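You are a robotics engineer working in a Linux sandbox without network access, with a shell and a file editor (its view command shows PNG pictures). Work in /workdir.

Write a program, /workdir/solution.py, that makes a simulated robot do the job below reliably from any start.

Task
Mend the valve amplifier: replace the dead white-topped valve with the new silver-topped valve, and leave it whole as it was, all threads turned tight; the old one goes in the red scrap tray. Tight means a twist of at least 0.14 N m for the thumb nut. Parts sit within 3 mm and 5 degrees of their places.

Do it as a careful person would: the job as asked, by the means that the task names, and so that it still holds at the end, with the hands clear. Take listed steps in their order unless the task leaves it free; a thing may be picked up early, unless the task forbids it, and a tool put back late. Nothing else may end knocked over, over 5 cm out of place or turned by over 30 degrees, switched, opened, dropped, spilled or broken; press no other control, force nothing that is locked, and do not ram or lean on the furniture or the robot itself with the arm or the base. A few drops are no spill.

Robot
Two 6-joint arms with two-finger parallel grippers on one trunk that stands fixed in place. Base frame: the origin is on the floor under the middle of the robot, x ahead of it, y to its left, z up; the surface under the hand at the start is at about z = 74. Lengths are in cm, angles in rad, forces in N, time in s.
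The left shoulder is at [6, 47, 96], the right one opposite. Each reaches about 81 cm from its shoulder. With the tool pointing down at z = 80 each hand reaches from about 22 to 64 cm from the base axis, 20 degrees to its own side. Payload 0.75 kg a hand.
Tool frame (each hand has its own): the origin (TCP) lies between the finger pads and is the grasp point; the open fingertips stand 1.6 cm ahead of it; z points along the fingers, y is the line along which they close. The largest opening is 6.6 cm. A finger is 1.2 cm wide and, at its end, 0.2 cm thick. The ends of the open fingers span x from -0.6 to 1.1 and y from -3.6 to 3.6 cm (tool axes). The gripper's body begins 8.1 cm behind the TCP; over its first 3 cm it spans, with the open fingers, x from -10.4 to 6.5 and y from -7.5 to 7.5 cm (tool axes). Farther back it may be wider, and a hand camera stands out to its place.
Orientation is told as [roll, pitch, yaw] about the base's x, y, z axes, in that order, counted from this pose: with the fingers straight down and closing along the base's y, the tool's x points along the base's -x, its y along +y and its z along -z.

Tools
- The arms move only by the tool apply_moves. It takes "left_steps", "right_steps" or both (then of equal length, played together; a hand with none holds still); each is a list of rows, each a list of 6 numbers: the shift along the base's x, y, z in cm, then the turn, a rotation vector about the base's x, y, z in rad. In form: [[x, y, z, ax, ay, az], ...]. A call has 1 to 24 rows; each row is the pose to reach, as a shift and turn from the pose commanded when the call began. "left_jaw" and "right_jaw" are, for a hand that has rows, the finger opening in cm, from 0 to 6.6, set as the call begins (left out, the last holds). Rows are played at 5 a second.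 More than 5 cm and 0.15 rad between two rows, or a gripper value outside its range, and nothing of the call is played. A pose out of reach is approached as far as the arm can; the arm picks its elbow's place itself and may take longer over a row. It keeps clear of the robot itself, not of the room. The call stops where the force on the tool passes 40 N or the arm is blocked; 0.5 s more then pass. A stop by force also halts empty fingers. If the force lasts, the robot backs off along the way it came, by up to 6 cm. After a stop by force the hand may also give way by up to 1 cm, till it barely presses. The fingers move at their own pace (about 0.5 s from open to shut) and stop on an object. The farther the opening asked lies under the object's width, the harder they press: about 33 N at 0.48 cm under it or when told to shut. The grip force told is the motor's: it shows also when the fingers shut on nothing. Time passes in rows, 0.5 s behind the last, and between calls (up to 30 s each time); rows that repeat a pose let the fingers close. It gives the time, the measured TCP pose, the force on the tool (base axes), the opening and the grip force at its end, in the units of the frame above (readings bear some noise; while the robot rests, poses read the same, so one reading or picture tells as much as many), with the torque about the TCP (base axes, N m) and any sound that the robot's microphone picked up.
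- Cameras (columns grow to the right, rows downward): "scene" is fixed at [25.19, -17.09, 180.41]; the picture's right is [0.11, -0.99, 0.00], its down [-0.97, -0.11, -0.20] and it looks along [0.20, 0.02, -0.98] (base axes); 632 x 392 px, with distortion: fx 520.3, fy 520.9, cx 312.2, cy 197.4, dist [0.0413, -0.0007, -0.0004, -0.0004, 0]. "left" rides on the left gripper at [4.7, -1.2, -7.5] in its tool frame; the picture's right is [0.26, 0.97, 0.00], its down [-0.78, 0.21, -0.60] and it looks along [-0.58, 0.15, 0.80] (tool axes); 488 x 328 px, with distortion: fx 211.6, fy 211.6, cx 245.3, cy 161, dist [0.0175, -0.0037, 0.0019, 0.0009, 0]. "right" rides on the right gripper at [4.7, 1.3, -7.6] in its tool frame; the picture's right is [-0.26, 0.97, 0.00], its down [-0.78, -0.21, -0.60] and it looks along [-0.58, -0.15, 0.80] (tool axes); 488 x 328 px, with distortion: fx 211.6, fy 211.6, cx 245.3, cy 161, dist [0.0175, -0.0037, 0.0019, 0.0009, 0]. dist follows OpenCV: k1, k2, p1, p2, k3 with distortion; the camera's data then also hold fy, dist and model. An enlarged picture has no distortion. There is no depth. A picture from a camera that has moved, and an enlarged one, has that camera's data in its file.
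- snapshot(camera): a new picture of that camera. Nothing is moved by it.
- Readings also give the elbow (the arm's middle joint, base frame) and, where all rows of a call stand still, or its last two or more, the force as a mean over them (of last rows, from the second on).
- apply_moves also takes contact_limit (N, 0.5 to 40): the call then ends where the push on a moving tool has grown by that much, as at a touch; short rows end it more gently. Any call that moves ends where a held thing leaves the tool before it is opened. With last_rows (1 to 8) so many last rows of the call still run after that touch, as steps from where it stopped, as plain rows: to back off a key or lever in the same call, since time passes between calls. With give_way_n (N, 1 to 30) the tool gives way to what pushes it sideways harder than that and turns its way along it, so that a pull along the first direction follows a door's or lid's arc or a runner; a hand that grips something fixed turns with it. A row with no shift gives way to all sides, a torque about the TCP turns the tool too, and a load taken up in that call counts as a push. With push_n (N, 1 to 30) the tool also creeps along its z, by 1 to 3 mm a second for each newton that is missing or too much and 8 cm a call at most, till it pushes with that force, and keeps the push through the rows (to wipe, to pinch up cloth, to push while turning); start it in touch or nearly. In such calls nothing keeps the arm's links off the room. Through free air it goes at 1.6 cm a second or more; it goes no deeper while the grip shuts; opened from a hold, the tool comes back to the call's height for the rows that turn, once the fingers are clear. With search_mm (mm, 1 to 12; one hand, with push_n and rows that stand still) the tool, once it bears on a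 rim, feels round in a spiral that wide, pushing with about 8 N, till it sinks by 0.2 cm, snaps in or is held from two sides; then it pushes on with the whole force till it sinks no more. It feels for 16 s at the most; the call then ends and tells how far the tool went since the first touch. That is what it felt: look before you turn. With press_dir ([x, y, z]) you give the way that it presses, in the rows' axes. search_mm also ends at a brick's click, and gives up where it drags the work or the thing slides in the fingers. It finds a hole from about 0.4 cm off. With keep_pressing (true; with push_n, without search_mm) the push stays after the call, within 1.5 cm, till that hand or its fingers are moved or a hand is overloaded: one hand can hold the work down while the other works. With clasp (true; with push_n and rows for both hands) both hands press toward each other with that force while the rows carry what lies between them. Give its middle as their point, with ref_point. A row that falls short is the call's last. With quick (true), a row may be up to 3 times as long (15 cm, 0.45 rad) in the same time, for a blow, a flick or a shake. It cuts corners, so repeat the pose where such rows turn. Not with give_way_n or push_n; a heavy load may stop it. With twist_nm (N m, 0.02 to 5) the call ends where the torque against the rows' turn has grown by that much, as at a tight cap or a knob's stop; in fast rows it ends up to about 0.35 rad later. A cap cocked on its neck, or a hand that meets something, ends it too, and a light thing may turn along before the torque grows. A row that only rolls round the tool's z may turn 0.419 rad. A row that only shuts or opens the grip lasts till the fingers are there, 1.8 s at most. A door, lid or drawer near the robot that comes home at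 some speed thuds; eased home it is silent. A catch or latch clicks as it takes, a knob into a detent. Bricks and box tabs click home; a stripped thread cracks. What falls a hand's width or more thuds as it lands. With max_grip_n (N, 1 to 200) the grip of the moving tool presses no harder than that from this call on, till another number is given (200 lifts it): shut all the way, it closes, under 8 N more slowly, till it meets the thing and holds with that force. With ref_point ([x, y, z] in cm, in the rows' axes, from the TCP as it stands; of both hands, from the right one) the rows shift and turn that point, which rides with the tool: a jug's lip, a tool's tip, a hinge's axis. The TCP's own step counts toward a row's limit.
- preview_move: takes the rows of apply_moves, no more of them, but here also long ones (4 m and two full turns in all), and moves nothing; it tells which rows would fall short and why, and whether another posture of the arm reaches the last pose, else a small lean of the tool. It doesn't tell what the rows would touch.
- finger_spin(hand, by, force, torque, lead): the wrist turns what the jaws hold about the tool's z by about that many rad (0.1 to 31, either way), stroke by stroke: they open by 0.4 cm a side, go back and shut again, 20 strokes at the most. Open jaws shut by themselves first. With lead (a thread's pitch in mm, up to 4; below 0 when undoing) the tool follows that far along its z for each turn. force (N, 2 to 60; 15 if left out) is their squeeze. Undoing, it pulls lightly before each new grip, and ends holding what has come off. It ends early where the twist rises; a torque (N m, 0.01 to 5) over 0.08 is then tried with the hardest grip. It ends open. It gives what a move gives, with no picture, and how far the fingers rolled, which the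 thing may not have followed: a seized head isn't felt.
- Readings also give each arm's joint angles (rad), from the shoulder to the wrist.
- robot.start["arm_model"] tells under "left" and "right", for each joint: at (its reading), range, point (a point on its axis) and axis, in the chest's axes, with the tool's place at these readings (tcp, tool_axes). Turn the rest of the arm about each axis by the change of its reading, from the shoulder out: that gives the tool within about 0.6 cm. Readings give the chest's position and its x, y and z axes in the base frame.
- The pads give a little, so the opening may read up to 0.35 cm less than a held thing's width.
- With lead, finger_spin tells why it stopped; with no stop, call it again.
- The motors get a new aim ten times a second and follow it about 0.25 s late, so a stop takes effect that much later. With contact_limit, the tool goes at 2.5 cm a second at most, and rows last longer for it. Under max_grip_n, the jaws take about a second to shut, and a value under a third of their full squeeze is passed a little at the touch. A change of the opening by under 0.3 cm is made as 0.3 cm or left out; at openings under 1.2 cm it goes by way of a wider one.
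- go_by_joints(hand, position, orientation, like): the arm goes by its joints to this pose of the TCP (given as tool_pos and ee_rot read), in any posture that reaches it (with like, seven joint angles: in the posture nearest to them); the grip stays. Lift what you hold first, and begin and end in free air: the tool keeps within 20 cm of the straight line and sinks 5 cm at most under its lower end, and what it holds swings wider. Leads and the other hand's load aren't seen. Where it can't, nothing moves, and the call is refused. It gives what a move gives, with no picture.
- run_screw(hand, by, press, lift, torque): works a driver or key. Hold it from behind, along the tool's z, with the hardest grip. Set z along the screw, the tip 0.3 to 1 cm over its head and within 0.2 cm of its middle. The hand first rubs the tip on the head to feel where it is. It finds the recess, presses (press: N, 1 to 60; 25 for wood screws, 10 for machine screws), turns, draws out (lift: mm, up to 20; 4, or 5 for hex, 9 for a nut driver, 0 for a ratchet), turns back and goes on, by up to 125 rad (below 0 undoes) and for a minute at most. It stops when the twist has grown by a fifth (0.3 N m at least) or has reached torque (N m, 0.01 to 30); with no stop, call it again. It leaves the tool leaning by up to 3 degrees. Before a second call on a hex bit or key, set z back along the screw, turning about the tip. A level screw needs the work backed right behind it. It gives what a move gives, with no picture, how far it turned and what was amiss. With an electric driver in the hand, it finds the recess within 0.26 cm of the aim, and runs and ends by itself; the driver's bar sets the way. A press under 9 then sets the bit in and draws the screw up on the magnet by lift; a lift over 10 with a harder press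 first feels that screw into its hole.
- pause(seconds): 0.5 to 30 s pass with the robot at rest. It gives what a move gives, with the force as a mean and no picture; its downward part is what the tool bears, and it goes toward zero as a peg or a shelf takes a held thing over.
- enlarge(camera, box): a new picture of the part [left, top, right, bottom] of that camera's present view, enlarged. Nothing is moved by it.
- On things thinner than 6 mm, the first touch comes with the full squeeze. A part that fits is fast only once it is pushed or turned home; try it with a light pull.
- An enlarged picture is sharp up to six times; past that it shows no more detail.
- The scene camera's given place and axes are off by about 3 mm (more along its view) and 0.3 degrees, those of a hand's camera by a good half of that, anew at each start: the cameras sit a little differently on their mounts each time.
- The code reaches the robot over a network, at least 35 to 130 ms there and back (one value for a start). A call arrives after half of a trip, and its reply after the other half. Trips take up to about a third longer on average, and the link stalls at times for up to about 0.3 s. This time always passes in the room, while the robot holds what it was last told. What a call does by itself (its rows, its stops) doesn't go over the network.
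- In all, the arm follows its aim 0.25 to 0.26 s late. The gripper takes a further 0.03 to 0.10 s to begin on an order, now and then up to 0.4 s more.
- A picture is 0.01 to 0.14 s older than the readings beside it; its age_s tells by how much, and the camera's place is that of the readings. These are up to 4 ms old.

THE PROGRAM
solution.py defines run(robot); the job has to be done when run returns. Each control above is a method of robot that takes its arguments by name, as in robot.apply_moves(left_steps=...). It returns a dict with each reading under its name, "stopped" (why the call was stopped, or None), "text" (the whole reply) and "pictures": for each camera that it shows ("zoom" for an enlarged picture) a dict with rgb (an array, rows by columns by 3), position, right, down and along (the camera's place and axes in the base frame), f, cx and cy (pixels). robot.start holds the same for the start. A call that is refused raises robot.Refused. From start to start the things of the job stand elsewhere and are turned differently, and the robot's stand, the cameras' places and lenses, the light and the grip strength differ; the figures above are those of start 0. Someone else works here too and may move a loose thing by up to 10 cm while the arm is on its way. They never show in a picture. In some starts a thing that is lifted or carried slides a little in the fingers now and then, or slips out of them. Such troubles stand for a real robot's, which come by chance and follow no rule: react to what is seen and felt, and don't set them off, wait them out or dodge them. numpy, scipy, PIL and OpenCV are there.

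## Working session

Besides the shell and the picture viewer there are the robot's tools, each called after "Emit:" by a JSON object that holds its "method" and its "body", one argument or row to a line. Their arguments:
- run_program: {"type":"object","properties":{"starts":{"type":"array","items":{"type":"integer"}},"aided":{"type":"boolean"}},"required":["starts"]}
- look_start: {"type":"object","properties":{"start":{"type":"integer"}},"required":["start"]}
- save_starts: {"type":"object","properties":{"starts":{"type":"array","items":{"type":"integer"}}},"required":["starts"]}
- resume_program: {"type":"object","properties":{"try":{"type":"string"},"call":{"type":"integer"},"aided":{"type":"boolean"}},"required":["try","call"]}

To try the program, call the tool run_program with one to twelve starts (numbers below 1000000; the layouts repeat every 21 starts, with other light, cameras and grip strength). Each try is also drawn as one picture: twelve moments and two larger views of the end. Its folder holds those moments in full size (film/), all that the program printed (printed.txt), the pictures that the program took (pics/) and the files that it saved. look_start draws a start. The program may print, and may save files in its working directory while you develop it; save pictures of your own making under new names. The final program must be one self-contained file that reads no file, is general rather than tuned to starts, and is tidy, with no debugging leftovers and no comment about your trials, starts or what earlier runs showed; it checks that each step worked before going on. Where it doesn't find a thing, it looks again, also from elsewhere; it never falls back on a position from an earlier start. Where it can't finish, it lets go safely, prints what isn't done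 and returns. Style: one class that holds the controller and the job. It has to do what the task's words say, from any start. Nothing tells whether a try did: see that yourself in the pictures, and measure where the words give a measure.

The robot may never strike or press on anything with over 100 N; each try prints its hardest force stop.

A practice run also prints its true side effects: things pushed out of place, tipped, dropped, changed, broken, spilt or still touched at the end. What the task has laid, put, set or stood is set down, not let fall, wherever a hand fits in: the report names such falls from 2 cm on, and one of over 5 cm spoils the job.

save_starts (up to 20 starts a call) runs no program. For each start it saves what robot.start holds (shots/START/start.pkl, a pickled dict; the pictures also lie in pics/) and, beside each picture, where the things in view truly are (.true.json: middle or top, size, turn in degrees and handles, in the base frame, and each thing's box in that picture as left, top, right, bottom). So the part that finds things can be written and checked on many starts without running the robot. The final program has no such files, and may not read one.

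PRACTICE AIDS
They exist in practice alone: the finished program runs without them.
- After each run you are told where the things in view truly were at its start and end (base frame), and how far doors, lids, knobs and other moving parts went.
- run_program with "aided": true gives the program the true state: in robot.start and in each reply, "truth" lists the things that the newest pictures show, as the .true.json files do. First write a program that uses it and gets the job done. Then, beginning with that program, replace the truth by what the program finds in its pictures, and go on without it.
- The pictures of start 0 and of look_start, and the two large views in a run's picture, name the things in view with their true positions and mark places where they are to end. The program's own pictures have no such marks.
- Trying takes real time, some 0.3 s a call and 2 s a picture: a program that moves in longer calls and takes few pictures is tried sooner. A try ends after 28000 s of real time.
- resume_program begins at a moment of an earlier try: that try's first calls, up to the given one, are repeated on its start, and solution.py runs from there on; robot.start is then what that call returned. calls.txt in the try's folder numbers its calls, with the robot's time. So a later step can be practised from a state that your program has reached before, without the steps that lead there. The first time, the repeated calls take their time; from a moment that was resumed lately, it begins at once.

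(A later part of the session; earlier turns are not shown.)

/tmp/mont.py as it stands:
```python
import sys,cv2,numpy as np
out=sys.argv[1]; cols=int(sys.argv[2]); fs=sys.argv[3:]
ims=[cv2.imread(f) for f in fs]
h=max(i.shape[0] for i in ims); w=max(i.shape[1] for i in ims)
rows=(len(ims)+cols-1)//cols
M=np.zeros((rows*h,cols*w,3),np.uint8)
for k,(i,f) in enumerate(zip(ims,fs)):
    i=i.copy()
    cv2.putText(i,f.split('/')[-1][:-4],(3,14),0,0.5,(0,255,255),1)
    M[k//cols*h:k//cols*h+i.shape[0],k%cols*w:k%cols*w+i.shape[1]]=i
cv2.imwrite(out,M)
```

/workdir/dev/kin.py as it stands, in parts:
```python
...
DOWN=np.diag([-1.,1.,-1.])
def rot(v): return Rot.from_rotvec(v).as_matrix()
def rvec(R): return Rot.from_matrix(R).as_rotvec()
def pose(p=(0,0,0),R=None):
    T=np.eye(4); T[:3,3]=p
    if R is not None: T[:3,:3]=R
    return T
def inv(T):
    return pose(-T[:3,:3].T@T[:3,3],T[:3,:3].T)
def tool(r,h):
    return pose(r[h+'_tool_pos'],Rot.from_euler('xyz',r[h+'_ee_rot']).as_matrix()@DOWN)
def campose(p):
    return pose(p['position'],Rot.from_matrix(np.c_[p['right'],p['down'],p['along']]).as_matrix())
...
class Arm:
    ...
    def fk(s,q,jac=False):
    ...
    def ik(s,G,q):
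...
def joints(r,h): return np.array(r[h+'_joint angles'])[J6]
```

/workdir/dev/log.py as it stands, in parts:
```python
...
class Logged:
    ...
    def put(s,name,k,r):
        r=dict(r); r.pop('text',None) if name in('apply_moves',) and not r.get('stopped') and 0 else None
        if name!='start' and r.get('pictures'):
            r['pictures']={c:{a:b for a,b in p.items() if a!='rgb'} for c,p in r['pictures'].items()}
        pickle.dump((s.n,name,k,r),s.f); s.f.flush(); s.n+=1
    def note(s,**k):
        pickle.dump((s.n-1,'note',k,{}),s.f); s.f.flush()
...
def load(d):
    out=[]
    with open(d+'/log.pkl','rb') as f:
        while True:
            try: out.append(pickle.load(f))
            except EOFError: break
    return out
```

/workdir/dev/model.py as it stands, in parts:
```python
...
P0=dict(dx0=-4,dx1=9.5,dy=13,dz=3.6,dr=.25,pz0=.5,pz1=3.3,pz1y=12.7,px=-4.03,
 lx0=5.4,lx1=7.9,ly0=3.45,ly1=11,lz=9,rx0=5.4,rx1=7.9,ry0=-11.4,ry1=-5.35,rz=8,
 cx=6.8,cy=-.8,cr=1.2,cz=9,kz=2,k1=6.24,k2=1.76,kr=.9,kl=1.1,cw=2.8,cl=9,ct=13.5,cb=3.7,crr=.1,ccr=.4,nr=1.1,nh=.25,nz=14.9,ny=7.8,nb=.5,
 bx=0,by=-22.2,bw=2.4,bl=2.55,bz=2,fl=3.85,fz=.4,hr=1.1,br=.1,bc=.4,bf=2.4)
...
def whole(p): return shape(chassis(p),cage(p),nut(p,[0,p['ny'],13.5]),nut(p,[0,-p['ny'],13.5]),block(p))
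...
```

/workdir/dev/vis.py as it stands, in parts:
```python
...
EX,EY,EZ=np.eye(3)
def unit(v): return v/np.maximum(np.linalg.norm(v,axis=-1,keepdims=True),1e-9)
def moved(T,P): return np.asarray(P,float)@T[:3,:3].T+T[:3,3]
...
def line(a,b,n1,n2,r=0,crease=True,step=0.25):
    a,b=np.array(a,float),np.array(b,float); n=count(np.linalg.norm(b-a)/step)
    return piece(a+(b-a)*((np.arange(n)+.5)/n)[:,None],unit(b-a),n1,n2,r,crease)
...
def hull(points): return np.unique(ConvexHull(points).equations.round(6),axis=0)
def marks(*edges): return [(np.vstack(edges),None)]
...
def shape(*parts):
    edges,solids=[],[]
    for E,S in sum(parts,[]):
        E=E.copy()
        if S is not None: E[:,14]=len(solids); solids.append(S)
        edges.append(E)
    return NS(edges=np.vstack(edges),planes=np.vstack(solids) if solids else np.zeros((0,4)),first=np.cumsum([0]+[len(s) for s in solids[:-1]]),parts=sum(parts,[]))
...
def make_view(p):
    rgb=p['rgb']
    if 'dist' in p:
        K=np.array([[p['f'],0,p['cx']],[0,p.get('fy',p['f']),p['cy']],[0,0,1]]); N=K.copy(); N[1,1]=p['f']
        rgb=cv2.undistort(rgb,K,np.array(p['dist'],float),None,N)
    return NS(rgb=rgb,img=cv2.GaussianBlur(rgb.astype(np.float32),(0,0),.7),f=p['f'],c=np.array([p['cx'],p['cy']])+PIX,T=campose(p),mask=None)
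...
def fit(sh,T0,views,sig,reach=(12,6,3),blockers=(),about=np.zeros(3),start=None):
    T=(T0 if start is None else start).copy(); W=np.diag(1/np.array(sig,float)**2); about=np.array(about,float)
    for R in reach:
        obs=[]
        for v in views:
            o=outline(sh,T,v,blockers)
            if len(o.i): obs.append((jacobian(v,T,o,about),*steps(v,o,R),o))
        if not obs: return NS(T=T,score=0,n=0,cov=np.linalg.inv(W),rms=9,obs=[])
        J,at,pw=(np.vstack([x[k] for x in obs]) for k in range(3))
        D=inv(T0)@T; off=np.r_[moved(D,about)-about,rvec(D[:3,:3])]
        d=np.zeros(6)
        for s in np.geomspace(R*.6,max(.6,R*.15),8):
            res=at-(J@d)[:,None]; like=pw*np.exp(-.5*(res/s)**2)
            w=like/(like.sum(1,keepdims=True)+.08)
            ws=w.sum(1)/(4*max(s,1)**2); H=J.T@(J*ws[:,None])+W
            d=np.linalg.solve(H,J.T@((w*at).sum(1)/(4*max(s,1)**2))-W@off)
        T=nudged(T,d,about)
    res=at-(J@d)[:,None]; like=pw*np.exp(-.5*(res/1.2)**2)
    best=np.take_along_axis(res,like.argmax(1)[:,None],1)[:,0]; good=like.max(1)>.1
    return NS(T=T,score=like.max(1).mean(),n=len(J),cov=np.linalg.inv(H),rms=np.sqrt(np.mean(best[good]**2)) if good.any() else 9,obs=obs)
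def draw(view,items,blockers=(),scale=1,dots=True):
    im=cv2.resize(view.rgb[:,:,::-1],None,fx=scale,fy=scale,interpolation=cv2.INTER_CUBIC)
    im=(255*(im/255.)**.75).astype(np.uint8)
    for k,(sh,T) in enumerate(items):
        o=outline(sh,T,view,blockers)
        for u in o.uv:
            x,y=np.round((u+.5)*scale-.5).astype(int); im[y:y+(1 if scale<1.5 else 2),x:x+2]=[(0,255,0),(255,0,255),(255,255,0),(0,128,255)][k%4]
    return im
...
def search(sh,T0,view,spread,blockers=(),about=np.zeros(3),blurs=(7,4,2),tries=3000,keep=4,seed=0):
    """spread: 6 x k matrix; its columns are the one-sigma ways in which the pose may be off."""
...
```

Emit:
{"method": "run_program", "body": {
  "starts": [0,7]
}}

```text
start 0: the program ran to its end; ended at 268 s after 84 calls; force stops 0; side effects: none; picture: runs/008_start0/film.png
truly, at the start (base frame, cm): valve cage middle [45.7, -15.0, 82.6], turned -90.0 degrees; silver-topped valve middle [45.7, -12.6, 81.1], turned -90.0 degrees; silver-topped valve middle [46.0, -29.9, 75.5], turned 88.0 degrees; thumb nut middle [45.7, -7.2, 88.2], turned -90.0 degrees; thumb nut middle [45.7, -22.8, 88.2], turned -90.0 degrees; dead white-topped valve middle [45.7, -17.4, 81.1], turned -90.0 degrees; amp scrap top [46.0, 8.2, 74.4], turned -90.0 degrees; red scrap tray middle [46.0, 8.2, 75.4], turned -90.0 degrees; amplifier chassis middle [47.9, -15.0, 81.3], turned -90.0 degrees
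truly, at the end (base frame, cm): valve cage middle [45.7, -15.0, 82.6], turned -90.0 degrees; silver-topped valve middle [46.0, -29.9, 75.5], turned 88.0 degrees; thumb nut middle [45.7, -7.2, 88.2], turned -90.0 degrees; thumb nut middle [45.7, -22.8, 88.2], turned -90.0 degrees; amp scrap top [46.0, 8.2, 74.4], turned -90.0 degrees; amplifier chassis middle [47.9, -15.0, 81.3], turned -90.0 degrees; red scrap tray middle [46.0, 8.2, 75.4], turned -90.0 degrees; amplifier leaflet middle [77.7, -27.2, 87.3], turned -90.0 degrees
slow ramps [45.7, -14, 98]
0.03 8 [ 2. -5. -5.  5.  6. -2.]
0.04 4 [ 2. -5. -4.  4.  3. -1.]
0.045 1 [ 3. -6. -1.  6.  1.  2.]
0.05 1 [ 3. -4. -5.  2.  5. -0.]
0 12 [ -5. -35. -14.   3.  -2.  -1.]
-0.01 4 [ -3. -34. -16.  -6.  -1.  -2.]
-0.015 1 [ -4. -32. -17.  -2.  -1.  -4.]
-0.02 1 [ -4. -37.  -6.  -0.  -6.  -2.]
0.03 3 [ 0. -7.  3.  5.  2. -1.]
-0.02 3 [ -4. -34. -15.   2.  -6.  -3.]
dither 1 2.2 0.5
[ 1  1  1 -1 -1 -1] [ -2. -19. -11.   3.  -0.  -1.]
[-1 -1 -1  1  1  1] [ -2. -17.  -9.   1.  -0.   1.]
[1 1 1 1 1 1] [  0. -19. -13.   3.   7.  -3.]
[ 1  1 -1  1  1 -1] [ -2. -19. -13.   1.   3.  -1.]
[-1  1  1 -1  1  1] [ -2. -19.  -9.   3.  -2.  -4.]
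dither 2 1.7 0.4
[ 1 -1 -1  1 -1  1] [ -2. -23. -11.  -2.   2.  -1.]
[-1 -1 -1 -1 -1 -1] [ -2. -19.  -7.  -1.   3.  -1.]
[-1 -1 -1  1  1  1] [ -2. -21.  -7.  -1.  -0.  -3.]
[-1  1  1 -1 -1  1] [ -2. -17. -11.   1.  -4.  -3.]
[ 1  1 -1  1  1  1] [ -2. -17. -13.  -1.  -0.  -1.]
dither 2 1.3 0.4
[ 1  1  1 -1  1 -1] [  0. -21. -11.   3.  -0.   1.]
[ 1  1  1  1 -1 -1] [ -2. -19. -11.  -1.  -0.  -1.]
[-1 -1  1  1 -1  1] [ -2. -21.  -9.  -1.  -2.  -3.]
[ 1 -1  1  1 -1 -1] [ -2. -23. -13.  -1.   3.  -3.]
[ 1  1  1 -1  1 -1] [  0. -17.  -4.   1.  -7.   1.]
[ -2. -16.  -9.   1.   2.   1.]
slow ramps [35, -35, 82]
0.03 8 [ 5.  0. -2. -3.  9.  5.]
0.04 4 [ 4. -1.  1.  2.  5.  6.]
0.045 1 [ 6. -3. -0. -2.  4.  6.]
0.05 1 [-0. -3.  4.  3.  2. -2.]
0 12 [ -4. -23. -13.   2.  -4.  -8.]
-0.01 4 [ -4. -23. -15.  -3.  -2.  -4.]
-0.015 1 [ -3. -22. -11.  -3.  -7.  -2.]
-0.02 1 [ -5. -22. -12.  -1.  -7.  -5.]
0.03 3 [ 1. -2.  1.  4.  5.  1.]
-0.02 3 [ -2. -22. -12.  -6.  -7.   3.]
dither 1 2.2 0.5
[-1  1 -1 -1  1  1] [ -1. -11.  -6.  -3.   1.   3.]
[-1 -1 -1  1 -1  1] [ 1. -9. -8.  3.  1. -1.]
[-1 -1  1  1 -1 -1] [-1. -9. -8.  0. -1. -3.]
[ 1 -1  1 -1  1 -1] [ 1. -9. -5.  3. -1.  1.]
[ 1  1  1 -1  1 -1] [  1. -11.  -6.  -2.   1.   6.]
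dither 2 1.7 0.4
[ 1 -1  1 -1  1 -1] [ -1. -14.  -6.  -2.  -1.  -1.]
[ 1  1  1 -1  1  1] [-1. -9. -8. -2. -1.  3.]
[ 1 -1  1  1 -1 -1] [ -2. -11.  -8.  -2.   1.   1.]
[ 1 -1  1  1  1  1] [ -2. -11.  -6.  -2.  -1.  -4.]
[-1 -1 -1  1 -1 -1] [-1. -9. -8. -2.  3.  3.]
dither 2 1.3 0.4
[-1 -1  1  1 -1  1] [  1. -11.  -5.   0.  -1.   1.]
[ 1  1 -1 -1  1  1] [ -1. -11.  -8.   0.  -1.  -6.]
[-1 -1 -1  1 -1  1] [  1. -11.  -8.  -2.   1.   4.]
[-1 -1 -1  1  1  1] [ -1. -11.  -8.   0.  -1.  -1.]
[ 1  1 -1 -1 -1  1] [ -1. -13.  -6.   0.  -1.   1.]
[ -1. -11.  -5.   2.  -2.   1.]

start 7: the program ran to its end; ended at 261 s after 84 calls; force stops 0; side effects: none; picture: runs/008_start7/film.png
truly, at the start (base frame, cm): valve cage middle [45.7, -10.0, 82.6], turned -90.0 degrees; silver-topped valve middle [45.7, -7.6, 81.1], turned -90.0 degrees; silver-topped valve middle [54.4, -34.1, 75.5], turned -67.0 degrees; thumb nut middle [45.7, -2.2, 88.2], turned -90.0 degrees; thumb nut middle [45.7, -17.8, 88.2], turned -90.0 degrees; dead white-topped valve middle [45.7, -12.4, 81.1], turned -90.0 degrees; amp scrap top [46.0, 13.2, 74.4], turned -90.0 degrees; red scrap tray middle [46.0, 13.2, 75.4], turned -90.0 degrees; amplifier chassis middle [47.9, -10.0, 81.3], turned -90.0 degrees
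truly, at the end (base frame, cm): valve cage middle [45.7, -10.0, 82.6], turned -90.0 degrees; silver-topped valve middle [54.4, -34.1, 75.5], turned -67.0 degrees; thumb nut middle [45.7, -2.2, 88.2], turned -90.0 degrees; thumb nut middle [45.7, -17.8, 88.2], turned -51.0 degrees; amp scrap top [46.0, 13.2, 74.4], turned -90.0 degrees; amplifier chassis middle [47.9, -10.0, 81.3], turned -90.0 degrees; red scrap tray middle [46.0, 13.2, 75.4], turned -90.0 degrees
slow ramps [45.7, -14, 98]
0.03 8 [ 0. -7. -1.  5.  7. -1.]
0.04 4 [ 3. -2. -9. -1. 10.  1.]
0.045 1 [ 0. -2. -7.  4. 11. -3.]
0.05 1 [-1. -6. -6.  4.  4. -2.]
0 12 [ -3. -38. -12.  -1.  -4.  -4.]
-0.01 4 [ -3. -36. -17.  -6.  -0.  -2.]
-0.015 1 [ -1. -39. -15.  -7.  -4.  -0.]
-0.02 1 [ -4. -39.  -9.  -2.  -3.  -3.]
0.03 3 [ 2. -3. -5.  1.  7.  3.]
-0.02 3 [ -1. -37. -14.  -5.  -5.  -7.]
dither 1 2.2 0.5
[ 1  1  1 -1 -1 -1] [  0. -21.  -8.  -1.   6.   3.]
[-1 -1 -1  1  1  1] [  0. -23. -12.  -1.   6.   3.]
[1 1 1 1 1 1] [  0. -23. -12.  -1.   6.   1.]
[ 1  1 -1  1  1 -1] [  0. -21. -10.  -1.   1.   1.]
[-1  1  1 -1  1  1] [  0. -23. -10.  -1.   3.   1.]
dither 2 1.7 0.4
[ 1 -1 -1  1 -1  1] [  0. -19. -10.  -1.  -3.   1.]
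[-1 -1 -1 -1 -1 -1] [  0. -23. -12.  -1.  -3.   3.]
[-1 -1 -1  1  1  1] [  0. -23.  -8.  -1.  -1.   3.]
[-1  1  1 -1 -1  1] [  0. -23.  -7.  -1.  -1.   1.]
[ 1  1 -1  1  1  1] [ -2. -24. -12.   1.   1.  -1.]
dither 2 1.3 0.4
[ 1  1  1 -1  1 -1] [ -2. -17.  -5.   1.   1.   1.]
[ 1  1  1  1 -1 -1] [  2. -23. -12.  -2.   1.   3.]
[-1 -1  1  1 -1  1] [  2. -21.  -7.  -2.  -1.   1.]
[ 1 -1  1  1 -1 -1] [  2. -23.  -8.  -2.   3.   4.]
[ 1  1  1 -1  1 -1] [  0. -21.  -5.   1.  -3.   3.]
[  0. -21.  -1.   1.  -4.   3.]
slow ramps [35, -35, 82]
0.03 8 [ 3. -3.  1.  1.  2.  5.]
0.04 4 [ 3. -2.  1.  3.  5.  6.]
0.045 1 [ 1. -5.  2.  2.  3. -3.]
0.05 1 [-0. -2. -0.  4.  8.  0.]
0 12 [ -6. -26. -12.   4.  -4. -10.]
-0.01 4 [ -2. -24. -11.  -0.  -5.   0.]
-0.015 1 [ -0. -25. -13.  -4.  -5.  -2.]
-0.02 1 [ -3. -23. -14.  -0.  -3.  -2.]
0.03 3 [ 1. -3.  1.  5.  7.  1.]
-0.02 3 [ -2. -25. -14.  -5.  -3.   0.]
dither 1 2.2 0.5
[-1  1 -1 -1  1  1] [ -1. -12.  -6.   1.   1.  -1.]
[-1 -1 -1  1 -1  1] [ -1. -10.  -8.   3.   1.  -4.]
[-1 -1  1  1 -1 -1] [ -1. -10.  -6.  -1.  -1.   3.]
[ 1 -1  1 -1  1 -1] [ -1. -14.  -5.   1.   3.  -3.]
[ 1  1  1 -1  1 -1] [ -1. -12.  -8.  -1.   3.   4.]
dither 2 1.7 0.4
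[ 1 -1  1 -1  1 -1] [ -1. -12.  -5.  -1.  -1.  -1.]
[ 1  1  1 -1  1  1] [ -1. -12.  -6.  -2.  -4.   3.]
[ 1 -1  1  1 -1 -1] [  1. -14.  -8.  -4.  -4.   4.]
[ 1 -1  1  1  1  1] [ -1. -14.  -5.  -2.  -1.   1.]
[-1 -1 -1  1 -1 -1] [-1. -8. -8. -1. -4. -3.]
dither 2 1.3 0.4
[-1 -1  1  1 -1  1] [ -1. -12.  -6.  -1.  -6.  -4.]
[ 1  1 -1 -1  1  1] [ -1. -14.  -6.  -2.  -1.   1.]
[-1 -1 -1  1 -1  1] [ -2. -12.  -6.  -1.  -1.  -1.]
[-1 -1 -1  1  1  1] [ -1. -12.  -5.  -2.  -1.   4.]
[ 1  1 -1 -1 -1  1] [ -2. -10.  -5.   1.  -2.  -1.]
[ -2. -10.  -5.  -1.  -1.   1.]
```

```bash
cd /workdir; paste runs/008_start0/printed.txt runs/008_start7/printed.txt | sed 's/  */ /g'
```

```text
slow ramps [45.7, -14, 98]	slow ramps [45.7, -14, 98]
0.03 8 [ 2. -5. -5. 5. 6. -2.]	0.03 8 [ 0. -7. -1. 5. 7. -1.]
0.04 4 [ 2. -5. -4. 4. 3. -1.]	0.04 4 [ 3. -2. -9. -1. 10. 1.]
0.045 1 [ 3. -6. -1. 6. 1. 2.]	0.045 1 [ 0. -2. -7. 4. 11. -3.]
0.05 1 [ 3. -4. -5. 2. 5. -0.]	0.05 1 [-1. -6. -6. 4. 4. -2.]
0 12 [ -5. -35. -14. 3. -2. -1.]	0 12 [ -3. -38. -12. -1. -4. -4.]
-0.01 4 [ -3. -34. -16. -6. -1. -2.]	-0.01 4 [ -3. -36. -17. -6. -0. -2.]
-0.015 1 [ -4. -32. -17. -2. -1. -4.]	-0.015 1 [ -1. -39. -15. -7. -4. -0.]
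-0.02 1 [ -4. -37. -6. -0. -6. -2.]	-0.02 1 [ -4. -39. -9. -2. -3. -3.]
0.03 3 [ 0. -7. 3. 5. 2. -1.]	0.03 3 [ 2. -3. -5. 1. 7. 3.]
-0.02 3 [ -4. -34. -15. 2. -6. -3.]	-0.02 3 [ -1. -37. -14. -5. -5. -7.]
dither 1 2.2 0.5	dither 1 2.2 0.5
[ 1 1 1 -1 -1 -1] [ -2. -19. -11. 3. -0. -1.]	[ 1 1 1 -1 -1 -1] [ 0. -21. -8. -1. 6. 3.]
[-1 -1 -1 1 1 1] [ -2. -17. -9. 1. -0. 1.]	[-1 -1 -1 1 1 1] [ 0. -23. -12. -1. 6. 3.]
[1 1 1 1 1 1] [ 0. -19. -13. 3. 7. -3.]	[1 1 1 1 1 1] [ 0. -23. -12. -1. 6. 1.]
[ 1 1 -1 1 1 -1] [ -2. -19. -13. 1. 3. -1.]	[ 1 1 -1 1 1 -1] [ 0. -21. -10. -1. 1. 1.]
[-1 1 1 -1 1 1] [ -2. -19. -9. 3. -2. -4.]	[-1 1 1 -1 1 1] [ 0. -23. -10. -1. 3. 1.]
dither 2 1.7 0.4	dither 2 1.7 0.4
[ 1 -1 -1 1 -1 1] [ -2. -23. -11. -2. 2. -1.]	[ 1 -1 -1 1 -1 1] [ 0. -19. -10. -1. -3. 1.]
[-1 -1 -1 -1 -1 -1] [ -2. -19. -7. -1. 3. -1.]	[-1 -1 -1 -1 -1 -1] [ 0. -23. -12. -1. -3. 3.]
[-1 -1 -1 1 1 1] [ -2. -21. -7. -1. -0. -3.]	[-1 -1 -1 1 1 1] [ 0. -23. -8. -1. -1. 3.]
[-1 1 1 -1 -1 1] [ -2. -17. -11. 1. -4. -3.]	[-1 1 1 -1 -1 1] [ 0. -23. -7. -1. -1. 1.]
[ 1 1 -1 1 1 1] [ -2. -17. -13. -1. -0. -1.]	[ 1 1 -1 1 1 1] [ -2. -24. -12. 1. 1. -1.]
dither 2 1.3 0.4	dither 2 1.3 0.4
[ 1 1 1 -1 1 -1] [ 0. -21. -11. 3. -0. 1.]	[ 1 1 1 -1 1 -1] [ -2. -17. -5. 1. 1. 1.]
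[ 1 1 1 1 -1 -1] [ -2. -19. -11. -1. -0. -1.]	[ 1 1 1 1 -1 -1] [ 2. -23. -12. -2. 1. 3.]
[-1 -1 1 1 -1 1] [ -2. -21. -9. -1. -2. -3.]	[-1 -1 1 1 -1 1] [ 2. -21. -7. -2. -1. 1.]
[ 1 -1 1 1 -1 -1] [ -2. -23. -13. -1. 3. -3.]	[ 1 -1 1 1 -1 -1] [ 2. -23. -8. -2. 3. 4.]
[ 1 1 1 -1 1 -1] [ 0. -17. -4. 1. -7. 1.]	[ 1 1 1 -1 1 -1] [ 0. -21. -5. 1. -3. 3.]
[ -2. -16. -9. 1. 2. 1.]	[ 0. -21. -1. 1. -4. 3.]
slow ramps [35, -35, 82]	slow ramps [35, -35, 82]
0.03 8 [ 5. 0. -2. -3. 9. 5.]	0.03 8 [ 3. -3. 1. 1. 2. 5.]
0.04 4 [ 4. -1. 1. 2. 5. 6.]	0.04 4 [ 3. -2. 1. 3. 5. 6.]
0.045 1 [ 6. -3. -0. -2. 4. 6.]	0.045 1 [ 1. -5. 2. 2. 3. -3.]
0.05 1 [-0. -3. 4. 3. 2. -2.]	0.05 1 [-0. -2. -0. 4. 8. 0.]
0 12 [ -4. -23. -13. 2. -4. -8.]	0 12 [ -6. -26. -12. 4. -4. -10.]
-0.01 4 [ -4. -23. -15. -3. -2. -4.]	-0.01 4 [ -2. -24. -11. -0. -5. 0.]
-0.015 1 [ -3. -22. -11. -3. -7. -2.]	-0.015 1 [ -0. -25. -13. -4. -5. -2.]
-0.02 1 [ -5. -22. -12. -1. -7. -5.]	-0.02 1 [ -3. -23. -14. -0. -3. -2.]
0.03 3 [ 1. -2. 1. 4. 5. 1.]	0.03 3 [ 1. -3. 1. 5. 7. 1.]
-0.02 3 [ -2. -22. -12. -6. -7. 3.]	-0.02 3 [ -2. -25. -14. -5. -3. 0.]
dither 1 2.2 0.5	dither 1 2.2 0.5
[-1 1 -1 -1 1 1] [ -1. -11. -6. -3. 1. 3.]	[-1 1 -1 -1 1 1] [ -1. -12. -6. 1. 1. -1.]
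[-1 -1 -1 1 -1 1] [ 1. -9. -8. 3. 1. -1.]	[-1 -1 -1 1 -1 1] [ -1. -10. -8. 3. 1. -4.]
[-1 -1 1 1 -1 -1] [-1. -9. -8. 0. -1. -3.]	[-1 -1 1 1 -1 -1] [ -1. -10. -6. -1. -1. 3.]
[ 1 -1 1 -1 1 -1] [ 1. -9. -5. 3. -1. 1.]	[ 1 -1 1 -1 1 -1] [ -1. -14. -5. 1. 3. -3.]
[ 1 1 1 -1 1 -1] [ 1. -11. -6. -2. 1. 6.]	[ 1 1 1 -1 1 -1] [ -1. -12. -8. -1. 3. 4.]
dither 2 1.7 0.4	dither 2 1.7 0.4
[ 1 -1 1 -1 1 -1] [ -1. -14. -6. -2. -1. -1.]	[ 1 -1 1 -1 1 -1] [ -1. -12. -5. -1. -1. -1.]
[ 1 1 1 -1 1 1] [-1. -9. -8. -2. -1. 3.]	[ 1 1 1 -1 1 1] [ -1. -12. -6. -2. -4. 3.]
[ 1 -1 1 1 -1 -1] [ -2. -11. -8. -2. 1. 1.]	[ 1 -1 1 1 -1 -1] [ 1. -14. -8. -4. -4. 4.]
[ 1 -1 1 1 1 1] [ -2. -11. -6. -2. -1. -4.]	[ 1 -1 1 1 1 1] [ -1. -14. -5. -2. -1. 1.]
[-1 -1 -1 1 -1 -1] [-1. -9. -8. -2. 3. 3.]	[-1 -1 -1 1 -1 -1] [-1. -8. -8. -1. -4. -3.]
dither 2 1.3 0.4	dither 2 1.3 0.4
[-1 -1 1 1 -1 1] [ 1. -11. -5. 0. -1. 1.]	[-1 -1 1 1 -1 1] [ -1. -12. -6. -1. -6. -4.]
[ 1 1 -1 -1 1 1] [ -1. -11. -8. 0. -1. -6.]	[ 1 1 -1 -1 1 1] [ -1. -14. -6. -2. -1. 1.]
[-1 -1 -1 1 -1 1] [ 1. -11. -8. -2. 1. 4.]	[-1 -1 -1 1 -1 1] [ -2. -12. -6. -1. -1. -1.]
[-1 -1 -1 1 1 1] [ -1. -11. -8. 0. -1. -1.]	[-1 -1 -1 1 1 1] [ -1. -12. -5. -2. -1. 4.]
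[ 1 1 -1 -1 -1 1] [ -1. -13. -6. 0. -1. 1.]	[ 1 1 -1 -1 -1 1] [ -2. -10. -5. 1. -2. -1.]
[ -1. -11. -5. 2. -2. 1.]	[ -2. -10. -5. -1. -1. 1.]
```

```bash
cd /workdir; python3 - <<'E'
s=open('dev/vis.py').read()
s=s.replace("W=np.diag(1/np.array(sig,float)**2); about","sig=np.array(sig,float); W=np.diag(1/sig**2) if sig.ndim==1 else np.linalg.inv(sig); about")
s=s.replace("return NS(T=T,score=like.max(1).mean(),n=len(J)","D=inv(T0)@T; off=np.r_[moved(D,about)-about,rvec(D[:3,:3])]\n    return NS(T=T,off=off,far=np.sqrt(off@W@off),score=like.max(1).mean(),n=len(J)")
s=s.replace("return NS(T=T,score=0,n=0,","return NS(T=T,off=np.zeros(6),far=0,score=0,n=0,")
open('dev/vis.py','w').write(s)
E
cat >> dev/model.py <<'E'
def finger_lines(w):
    E=[]
    for s in(1,-1):
        m=np.array([1,s,1]); o=np.array([0,s*w/2,0])
        for a,b in(([-.05,-.007,1.672],[.7,-.007,1.66]),([-.207,.007,1.527],[-1.462,.355,-2]),([.829,.329,1.55],[1.316,1.308,-.8])):
            E.append(line(a*m+o,b*m+o,unit(EX-EZ),unit(EX-EZ),step=.1))
    return shape(marks(*E))
def finger_solids(w,g=.08):
    out=[]
    for s in(1,-1):
        m=np.array([1,s,1]); o=np.array([0,s*w/2,0])
        tip=[[-.16,0,1.68],[.85,0,1.68],[.85,.27,1.68],[-.16,.27,1.68],[-2.7,.5,-5.5],[2.3,.5,-5.5],[2.3,3.3,-5.5],[-2.7,3.3,-5.5]]
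        knuckle=[[x,y,z] for x,z in((2,-3.4),(2.85,-4.3),(3.1,-5.3),(3.1,-6.8),(-2.7,-6.8),(-2.7,-5.5)) for y in(.25,3.3)]
        for pts in(tip,knuckle):
            S=hull(np.array(pts)*m+o); S[:,3]-=g; out.append((np.zeros((0,15)),S))
    return shape(out)
E
cat > dev/ctl.py <<'E'
from model import *
import pickle,time
np.set_printoptions(precision=2,suppress=True,linewidth=200)
TICK=2*np.pi/4096
def turn(yaw): return rot([0,0,yaw])
def gap(G,T): return np.r_[G[:3,3]-T[:3,3],rvec(G[:3,:3]@T[:3,:3].T)]
def shifted(T,d): return pose(T[:3,3]+d[:3],T[:3,:3] if len(d)==3 else rot(d[3:])@T[:3,:3])
class Ctl:
    def __init__(s,robot):
        s.robot=robot; s.now=robot.start; s.hands={}
        for n in('left','right'):
            p=s.now['pictures'][n]
            h=NS(name=n,arm=Arm(s.now,n),aim=None,mount=inv(tool(s.now,n))@campose(p),lens=NS(f=p['f'],c=np.array([p['cx'],p['cy']]),size=np.array(p['rgb'].shape[1::-1])),
                 x=np.zeros(21),P=np.diag(np.r_[[.012,.025,.03,.03,.04,.03],[0,.015,.015,.02,.03,0],[.4,.4,.3],[.003,.004,.005,.008,.008,.01]]**2),bias=np.zeros(6),way=np.zeros(6),held=None)
            h.seen=joints(s.now,n); s.hands[n]=h
        s.L,s.R=s.hands['left'],s.hands['right']; s.nv=0
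    def call(s,name,**k):
        r=getattr(s.robot,name)(**k)
        if 'time' in r and 'left_tool_pos' in r: s.now=r
        return r
    def q(s,h): return joints(s.now,h.name)
    def width(s,h): return s.now[h.name+'_grip_width']
    def loads(s,h,q):
        T,J=h.arm.fk(q,True)
        return -(J[2]+np.cross(J[3:].T,-8*T[:3,2])[:,2])/np.array([1,50,30,12,12,1e9])
    def bent(s,h,q): return q+h.x[:6]+h.x[6:12]*s.loads(h,q)+h.x[15:]
    def where(s,h,q=None):
        return shifted(h.arm.fk(s.bent(h,s.q(h) if q is None else q)),h.x[12:15])
    def solve(s,h,G,q=None):
        q=s.q(h) if q is None else q; b=s.bent(h,q)
        b=h.arm.ik(shifted(G,-h.x[12:15]),b)
        for _ in range(3): q=q+b-s.bent(h,q)
        return q
    def lag(s,h,q,way):
        g=s.loads(h,q)
        return -g*[0,.020,.009,.002,.002,0]+way*(np.array([.0025,.004,.003,.0025,.004,.003])+np.abs(g)*[0,.0125,.003,.001,.001,0])+h.bias
    def anchor(s,h):
        q=s.q(h); T=h.arm.fk(q+s.lag(h,q,0*h.way)-h.bias)
        s.call('go_by_joints',hand=h.name,position=list(T[:3,3]),orientation=list(Rot.from_matrix(T[:3,:3]@DOWN).as_euler('xyz')))
        h.aim=T; h.cmd=h.arm.ik(T,q); h.bias=np.zeros(6); h.way=np.zeros(6)
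    def play(s,h,cmds,**k):
        for i in range(0,len(cmds),24):
            Ts=[h.arm.fk(c) for c in cmds[i:i+24]]
            r=s.call('apply_moves',**{h.name+'_steps':[list(gap(T,h.aim)) for T in Ts]},**k)
            h.aim=Ts[-1]; h.cmd=cmds[i:i+24][-1]
            if r['stopped'] or 'short' in r['text']:
                print('STOP',r['text'].replace('\n',' | ')[-400:],r['stopped']); break
        return r
    def follow(s,h,qs,**k):
        cmds=[]; last=s.q(h); prev=h.cmd
        for q in qs:
            h.way=np.where(np.abs(q-last)>.0012,np.sign(q-last),h.way); last=np.where(np.abs(q-last)>.0012,q,last)
            c=q+s.lag(h,q,h.way); d=gap(h.arm.fk(c),h.arm.fk(prev))
            n=int(max(np.linalg.norm(d[:3])/4.5,np.linalg.norm(d[3:])/.135))+1
            cmds+=[prev+(c-prev)*(i+1)/n for i in range(n)]; prev=c
        return s.play(h,cmds,**k)
    def move(s,h,*Gs,step=3.,**k):
        T=s.where(h); q=s.q(h); qs=[]
        for G in Gs:
            d=gap(G,T); n=int(max(np.linalg.norm(d[:3])/step,np.linalg.norm(d[3:])/min(.12,step*.08)))+1
            for i in range(n): q=s.solve(h,shifted(T,d*(i+1)/n),q); qs.append(q)
            T=G
        miss=gap(G,s.where(h,q))
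        if np.abs(miss[:3]).max()>.1: print('OUT OF REACH',miss); raise RuntimeError('reach')
        return s.follow(h,qs,**k)
    def swing(s,h,G,**k):
        q0=s.q(h); q1=s.solve(h,G); n=int(np.abs(q1-q0).max()/.1)+1
        return s.follow(h,[q0+(q1-q0)*(i+1)/n for i in range(n)],**k)
    def jaw(s,h,w,n=3,**k):
        return s.play(h,[h.cmd]*n,**{h.name+'_jaw':w},**k)
    def view(s,h,box=None,around=None,radius=None):
        if around is not None:
            c=moved(inv(s.where(h)@h.mount),around); u=c[:2]/c[2]*h.lens.f+h.lens.c
            half=np.clip(radius/c[2]*h.lens.f,h.lens.size[1]/12,h.lens.size[1]/2)*h.lens.size/h.lens.size[1]
            u=np.clip(u,half,h.lens.size-half); box=np.r_[u-half,u+half]
        box=np.r_[0,0,h.lens.size] if box is None else box
        v=make_view(s.call('enlarge',camera=h.name,box=[int(round(b)) for b in box])['pictures']['zoom'])
        v.T=s.where(h)@h.mount; v.n=s.robot.n-1
        s.robot.note(view=h.name,T=v.T,tool=s.where(h),w=s.width(h),f=v.f,c=v.c,nv=s.nv); cv2.imwrite(f'v{s.nv:03d}.png',v.rgb[:,:,::-1]); v.nv=s.nv; s.nv+=1
        return v
    def blockers(s,h):
        T=s.where(h); b=[(finger_solids(s.width(h)),T)]
        if h.held: b.append((h.held.shape,T@h.held.grip))
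        return b
    def calibrate(s,h):
        v=s.view(h,[122,50,366,214]); v.T=h.mount; sh=finger_lines(s.width(h)); about=h.mount[:3,3]; sig=[.17,.17,.17,.002,.002,.002]
        f=max((fit(sh,np.eye(4),[v],sig,(5,3),about=about,start=T) for T in search(sh,np.eye(4),v,np.diag(sig)[:,:3],about=about,tries=600)),key=lambda f:f.score)
        print('mount',h.name,f.off[:3],f.score); h.mount=inv(f.T)@h.mount
    def locate(s,h,views,sh=None,show=True):
        sh=sh or s.shape; q=s.q(h)
        keep=np.r_[np.ones(15),np.full(6,.97*np.exp(-np.linalg.norm(q-h.seen)/.5))]
        h.x=h.x*keep; h.P=h.P*np.outer(keep,keep)+np.diag((1-keep**2)*np.r_[np.zeros(15),.003,.004,.005,.008,.008,.01]**2); h.seen=q
        T,J=h.arm.fk(s.bent(h,q),True); Ra=s.amp[:3,:3]
        J=np.vstack([J[:3]+np.cross(J[3:].T,s.amp[:3,3]-T[:3,3]).T,J[3:]])
        H=np.c_[J,J*s.loads(h,q),np.eye(6)[:,:3],J]; H=-np.vstack([Ra.T@H[:3],Ra.T@H[3:]])
        S=H@h.P@H.T+np.diag([.03,.03,.03,.001,.001,.001])**2
        for v in views: v.T=s.where(h)@h.mount
        b=s.blockers(h)
        c=search(sh,s.amp,views[0],np.linalg.cholesky(S)*1.5,b,tries=1500,keep=3)
        f=max((fit(sh,s.amp,views[:1],S*4,(5,3),b,start=x) for x in c+[s.amp]),key=lambda f:f.score-.005*f.far**2)
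        if len(views)>1: f=fit(sh,s.amp,views,S*4,(6,3),b,start=f.T)
        before=s.where(h); true=s.amp@inv(f.T)@before
        if f.score>.4:
            K=h.P@H.T@np.linalg.inv(S); h.P=h.P-K@(S-f.cov)@K.T
            for _ in range(3):
                D=inv(s.amp)@s.where(h)@inv(true)@s.amp
                h.x=h.x+K@np.r_[D[:3,3],rvec(D[:3,:3])]
        d=gap(true,before)
        print(f'  v{views[0].nv} locate {f.score:.2f} n{f.n} far {f.far*2:.1f}',d[:3],np.degrees(d[3:]),'resid',gap(true,s.where(h))[:3])
        for v in views: v.T=s.where(h)@h.mount; s.robot.note(nv=v.nv,Tfit=true@h.mount,score=f.score)
        if show: cv2.imwrite(f'd{views[0].nv:03d}.png',draw(views[0],[(sh,s.amp)],s.blockers(h)))
        return f
    def save(s,name):
        st={k:v for k,v in s.__dict__.items() if k not in('robot',)}; st['now']={k:v for k,v in s.now.items() if k!='pictures'}
        st['calls']=s.robot.n-1+getattr(s,'base',0); pickle.dump(st,open(f'state_{name}.pkl','wb')); print('CHECKPOINT',name,'call',st['calls'])
    @classmethod
    def resume(c,robot,path):
        s=c.__new__(c); s.__dict__.update(pickle.load(open(path,'rb'))); s.robot=robot; s.base=s.calls; return s
    def facing(s,h,p,lean=0.,yaw=None,heading=None):
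        """Tool pose at p: leaning by lean toward heading, turned by yaw."""
        d=np.array(p[:2])-h.arm.pt[0,:2]; out=np.arctan2(d[1],d[0]); yaw=out if yaw is None else yaw; heading=yaw if heading is None else heading
        return pose(p,rot(lean*np.array([np.sin(heading),-np.cos(heading),0]))@turn(yaw)@DOWN)
E
cat > solution.py <<'E'
import sys; sys.path.insert(0,'/workdir/dev')
from ctl import *; from log import Logged
def run(robot):
    s=Ctl(Logged(robot)); h=s.R
    c=[t for t in robot.start['truth'] if t['name']=='valve cage'][0]['centre']
    s.amp=pose([c[0],c[1],74]); s.shape=whole(P0)
    s.anchor(h); s.anchor(s.L)
    s.move(s.L,s.facing(s.L,[28,35,102]))
    s.move(h,s.facing(h,[30,-32,96]))
    s.calibrate(h)
    N=moved(s.amp,[0,-7.8,13.5])
    s.move(h,s.facing(h,N+[-4,-2,10],yaw=0)); s.locate(h,[s.view(h)])
    s.move(h,s.facing(h,N+[0,0,6],yaw=0)); s.locate(h,[s.view(h)])
    s.jaw(h,3.4)
    G=s.facing(h,N+[0,0,3.6],yaw=0)
    for i in range(3):
        s.move(h,G,step=1); print('enc',gap(G,s.where(h))*10); s.locate(h,[s.view(h,[61,0,427,246])]); print('cam',gap(G,s.where(h))*10)
    G=s.facing(h,N+[0,0,2.0],yaw=0)
    for i in range(3):
        s.move(h,G,step=.5); print('enc',gap(G,s.where(h))*10); s.locate(h,[s.view(h,[61,0,427,246])]); print('cam',gap(G,s.where(h))*10)
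    s.save('a')
    for i in range(3):
        r=s.call('finger_spin',hand='right',by=-8,force=25,lead=-0.8)
        print(r['text']); s.locate(h,[s.view(h,[61,0,427,246])]); print('cam',gap(G,s.where(h))*10)
E
```

```text
(no output)
```

Emit:
{"method": "run_program", "body": {
  "starts": [13],
  "aided": true
}}

```text
start 13: the program ran to its end; ended at 168 s after 28 calls; force stops 0; side effects: amp nut1 is still touched; picture: runs/009_start13/film.png
truly, at the start (base frame, cm): valve cage middle [45.7, -15.0, 82.6], turned -90.0 degrees; silver-topped valve middle [45.7, -12.6, 81.1], turned -90.0 degrees; silver-topped valve middle [53.4, -35.6, 75.5], turned -55.0 degrees; thumb nut middle [45.7, -7.2, 88.2], turned -90.0 degrees; thumb nut middle [45.7, -22.8, 88.2], turned -90.0 degrees; dead white-topped valve middle [45.7, -17.4, 81.1], turned -90.0 degrees; amp scrap top [46.0, 8.2, 74.4], turned -90.0 degrees; red scrap tray middle [46.0, 8.2, 75.4], turned -90.0 degrees; amplifier chassis middle [48.0, -15.0, 81.3], turned -90.0 degrees
truly, at the end (base frame, cm): valve cage middle [45.7, -15.0, 82.6], turned -90.0 degrees; silver-topped valve middle [45.7, -12.6, 81.1], turned -90.0 degrees; silver-topped valve middle [53.4, -35.6, 75.5], turned -55.0 degrees; thumb nut middle [45.7, -7.2, 88.2], turned -90.0 degrees; thumb nut middle [45.7, -22.8, 88.3], turned 85.0 degrees; dead white-topped valve middle [45.7, -17.4, 81.1], turned -90.0 degrees; amp scrap top [46.0, 8.2, 74.4], turned -90.0 degrees; amplifier chassis middle [47.9, -15.0, 81.3], turned -90.0 degrees; red scrap tray middle [46.0, 8.2, 75.4], turned -90.0 degrees; pickup cover middle [51.5, 41.5, 74.9], turned -90.0 degrees; amplifier leaflet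 middle [75.9, -2.2, 87.3], turned -76.0 degrees; cream coil middle [47.5, 54.0, 74.6], turned -86.0 degrees; black coil middle [54.0, 54.0, 74.6], turned -93.0 degrees
.0, 2.063, -0.003, 1.424, 0.009]
left_elbow: [1.7, 49.38, 126.2]
right_tool_pos: [45.54, -22.68, 89.64]
right_ee_rot: [-0.026, 0.017, -2.978]
right_contact_force: [2.8, 1.9, 0.0]
right_mean force: [2.92, 1.98, 0.05]
right_torque: [0.03, -0.03, -0.02]
right_grip_width: 5.28
right_gripper_force: 0.1
right_joint angles: [0.543, 0.435, 0.0, 1.515, 0.019, 1.166, -2.772]
right_elbow: [21.39, -37.71, 120.69]
chest position: [-0.0, -0.01, 96.0]
chest axes: [[1.0, 0.0, 0.0], [0.0, 1.0, 0.0], [0.0, 0.0, 1.0]]
fingers rolled: -4.887
strokes: 6
  v9 locate 0.73 n255 far 1.1 [ 0.04 -0.04  0.04] [ 0.24  0.22 -0.15] resid [0. 0. 0.]
cam [-0.06  0.27 -2.62 -0.02 -0.03 29.58]
time: 129.5
left_tool_pos: [27.95, 34.93, 102.23]
left_ee_rot: [0.003, -0.016, -0.498]
left_contact_force: [-0.3, 0.0, -0.8]
left_torque: [0.03, 0.03, 0.01]
left_grip_width: 6.6
left_gripper_force: 0.2
left_joint angles: [0.506, -0.36, 0.0, 2.063, -0.003, 1.424, 0.009]
left_elbow: [1.6, 49.39, 126.21]
right_tool_pos: [45.62, -22.65, 89.64]
right_ee_rot: [-0.028, 0.018, -2.976]
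right_contact_force: [-2.9, -1.5, 0.1]
right_torque: [0.1, -0.15, -0.03]
right_grip_width: 2.09
right_gripper_force: 22.7
right_joint angles: [0.543, 0.436, 0.0, 1.513, 0.021, 1.164, -2.773]
right_elbow: [21.5, -37.7, 120.71]
chest position: [-0.0, -0.01, 96.0]
chest axes: [[1.0, 0.0, 0.0], [0.0, 1.0, 0.0], [0.0, 0.0, 1.0]]
fingers rolled: -1.501
strokes: 4
stopped: the arm has no room for the strokes
  v10 locate 0.72 n215 far 1.1 [ 0.03 -0.06 -0.  ] [-0.08  0.1   0.08] resid [ 0. -0. -0.]
cam [-0.93  0.03 -2.71 -0.02 -0.06 29.56]
time: 168.1
left_tool_pos: [27.95, 34.93, 102.23]
left_ee_rot: [0.003, -0.016, -0.498]
left_contact_force: [0.6, 0.0, 0.2]
left_torque: [0.01, -0.02, -0.03]
left_grip_width: 6.6
left_gripper_force: 0.1
left_joint angles: [0.506, -0.36, 0.0, 2.063, -0.003, 1.424, 0.009]
left_elbow: [1.6, 49.39, 126.21]
right_tool_pos: [45.55, -22.65, 89.8]
right_ee_rot: [-0.024, 0.012, -3.044]
right_contact_force: [-0.8, 0.0, -0.7]
right_torque: [0.13, -0.08, -0.03]
right_grip_width: 2.06
right_gripper_force: 24.5
right_joint angles: [0.545, 0.435, 0.0, 1.51, 0.017, 1.175, -2.704]
right_elbow: [21.4, -37.7, 120.71]
chest position: [-0.0, -0.01, 96.0]
chest axes: [[1.0, 0.0, 0.0], [0.0, 1.0, 0.0], [0.0, 0.0, 1.0]]
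fingers rolled: -2.985
strokes: 4
stopped: the arm has no room for the strokes
  v11 locate 0.70 n207 far 0.9 [0.06 0.02 0.01] [ 0.15  0.04 -0.14] resid [ 0.  0. -0.]
cam [-0.31  0.23 -4.09  0.05  0.   30.24]
```

```bash
cd /workdir; cat runs/009_start13/printed.txt | grep -v '^left\|chest'; python3 /tmp/mont.py /tmp/a.png 3 runs/009_start13/d00[1258].png runs/009_start13/d009.png runs/009_start13/d01*.png
```

```text
mount right [-0.16  0.16  0.  ] 0.9368057904225923
  v1 locate 0.82 n537 far 1.5 [ 0.17 -0.09  0.2 ] [-1.85  0.3   1.08] resid [-0.  0.  0.]
  v2 locate 0.75 n359 far 0.6 [-0.04 -0.04  0.01] [ 0.01 -0.09 -0.05] resid [-0. -0. -0.]
enc [-0.31 -0.07  0.99 -0.   -0.03 -0.03]
  v3 locate 0.73 n313 far 1.0 [ 0.01 -0.02 -0.08] [-0.08  0.24  0.08] resid [0. 0. 0.]
cam [-0.45  0.05  1.76  0.01 -0.07 -0.05]
enc [-0.84 -0.39 -0.92 -0.01  0.02  0.05]
  v4 locate 0.74 n313 far 0.3 [-0.01 -0.    0.01] [-0.    0.03  0.04] resid [0. 0. 0.]
cam [-0.76 -0.38 -1.09 -0.01  0.02  0.04]
enc [-0.43  0.04 -2.09 -0.01  0.04  0.  ]
  v5 locate 0.73 n314 far 0.7 [ 0.01  0.02 -0.04] [ 0.02 -0.   -0.01] resid [ 0.  0. -0.]
cam [-0.5  -0.2  -1.66 -0.01  0.04  0.  ]
enc [-1.07 -1.2  -0.22 -0.    0.06 -0.05]
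  v6 locate 0.74 n313 far 1.0 [-0.05 -0.07  0.05] [-0.06  0.03 -0.05] resid [-0. -0. -0.]
cam [-0.62 -0.55 -0.77  0.01  0.06 -0.04]
enc [ 0.77  0.29  1.18  0.05 -0.02 -0.03]
  v7 locate 0.74 n315 far 0.7 [ 0.03  0.03 -0.  ] [ 0.06 -0.05 -0.09] resid [0. 0. 0.]
cam [ 0.42 -0.02  1.18  0.04 -0.01 -0.02]
enc [ 1.33  2.26 -1.51  0.05 -0.05 -0.  ]
  v8 locate 0.74 n315 far 0.6 [0.01 0.02 0.02] [-0.03 -0.08  0.06] resid [-0.  0.  0.]
cam [ 1.26  2.03 -1.73  0.05 -0.04 -0.01]
CHECKPOINT a call 22
time: 85.0
right_tool_pos: [45.54, -22.68, 89.64]
right_ee_rot: [-0.026, 0.017, -2.978]
right_contact_force: [2.8, 1.9, 0.0]
right_mean force: [2.92, 1.98, 0.05]
right_torque: [0.03, -0.03, -0.02]
right_grip_width: 5.28
right_gripper_force: 0.1
right_joint angles: [0.543, 0.435, 0.0, 1.515, 0.019, 1.166, -2.772]
right_elbow: [21.39, -37.71, 120.69]
fingers rolled: -4.887
strokes: 6
  v9 locate 0.73 n255 far 1.1 [ 0.04 -0.04  0.04] [ 0.24  0.22 -0.15] resid [0. 0. 0.]
cam [-0.06  0.27 -2.62 -0.02 -0.03 29.58]
time: 129.5
right_tool_pos: [45.62, -22.65, 89.64]
right_ee_rot: [-0.028, 0.018, -2.976]
right_contact_force: [-2.9, -1.5, 0.1]
right_torque: [0.1, -0.15, -0.03]
right_grip_width: 2.09
right_gripper_force: 22.7
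right_joint angles: [0.543, 0.436, 0.0, 1.513, 0.021, 1.164, -2.773]
right_elbow: [21.5, -37.7, 120.71]
fingers rolled: -1.501
strokes: 4
stopped: the arm has no room for the strokes
  v10 locate 0.72 n215 far 1.1 [ 0.03 -0.06 -0.  ] [-0.08  0.1   0.08] resid [ 0. -0. -0.]
cam [-0.93  0.03 -2.71 -0.02 -0.06 29.56]
time: 168.1
right_tool_pos: [45.55, -22.65, 89.8]
right_ee_rot: [-0.024, 0.012, -3.044]
right_contact_force: [-0.8, 0.0, -0.7]
right_torque: [0.13, -0.08, -0.03]
right_grip_width: 2.06
right_gripper_force: 24.5
right_joint angles: [0.545, 0.435, 0.0, 1.51, 0.017, 1.175, -2.704]
right_elbow: [21.4, -37.7, 120.71]
fingers rolled: -2.985
strokes: 4
stopped: the arm has no room for the strokes
  v11 locate 0.70 n207 far 0.9 [0.06 0.02 0.01] [ 0.15  0.04 -0.14] resid [ 0.  0. -0.]
cam [-0.31  0.23 -4.09  0.05  0.   30.24]
```

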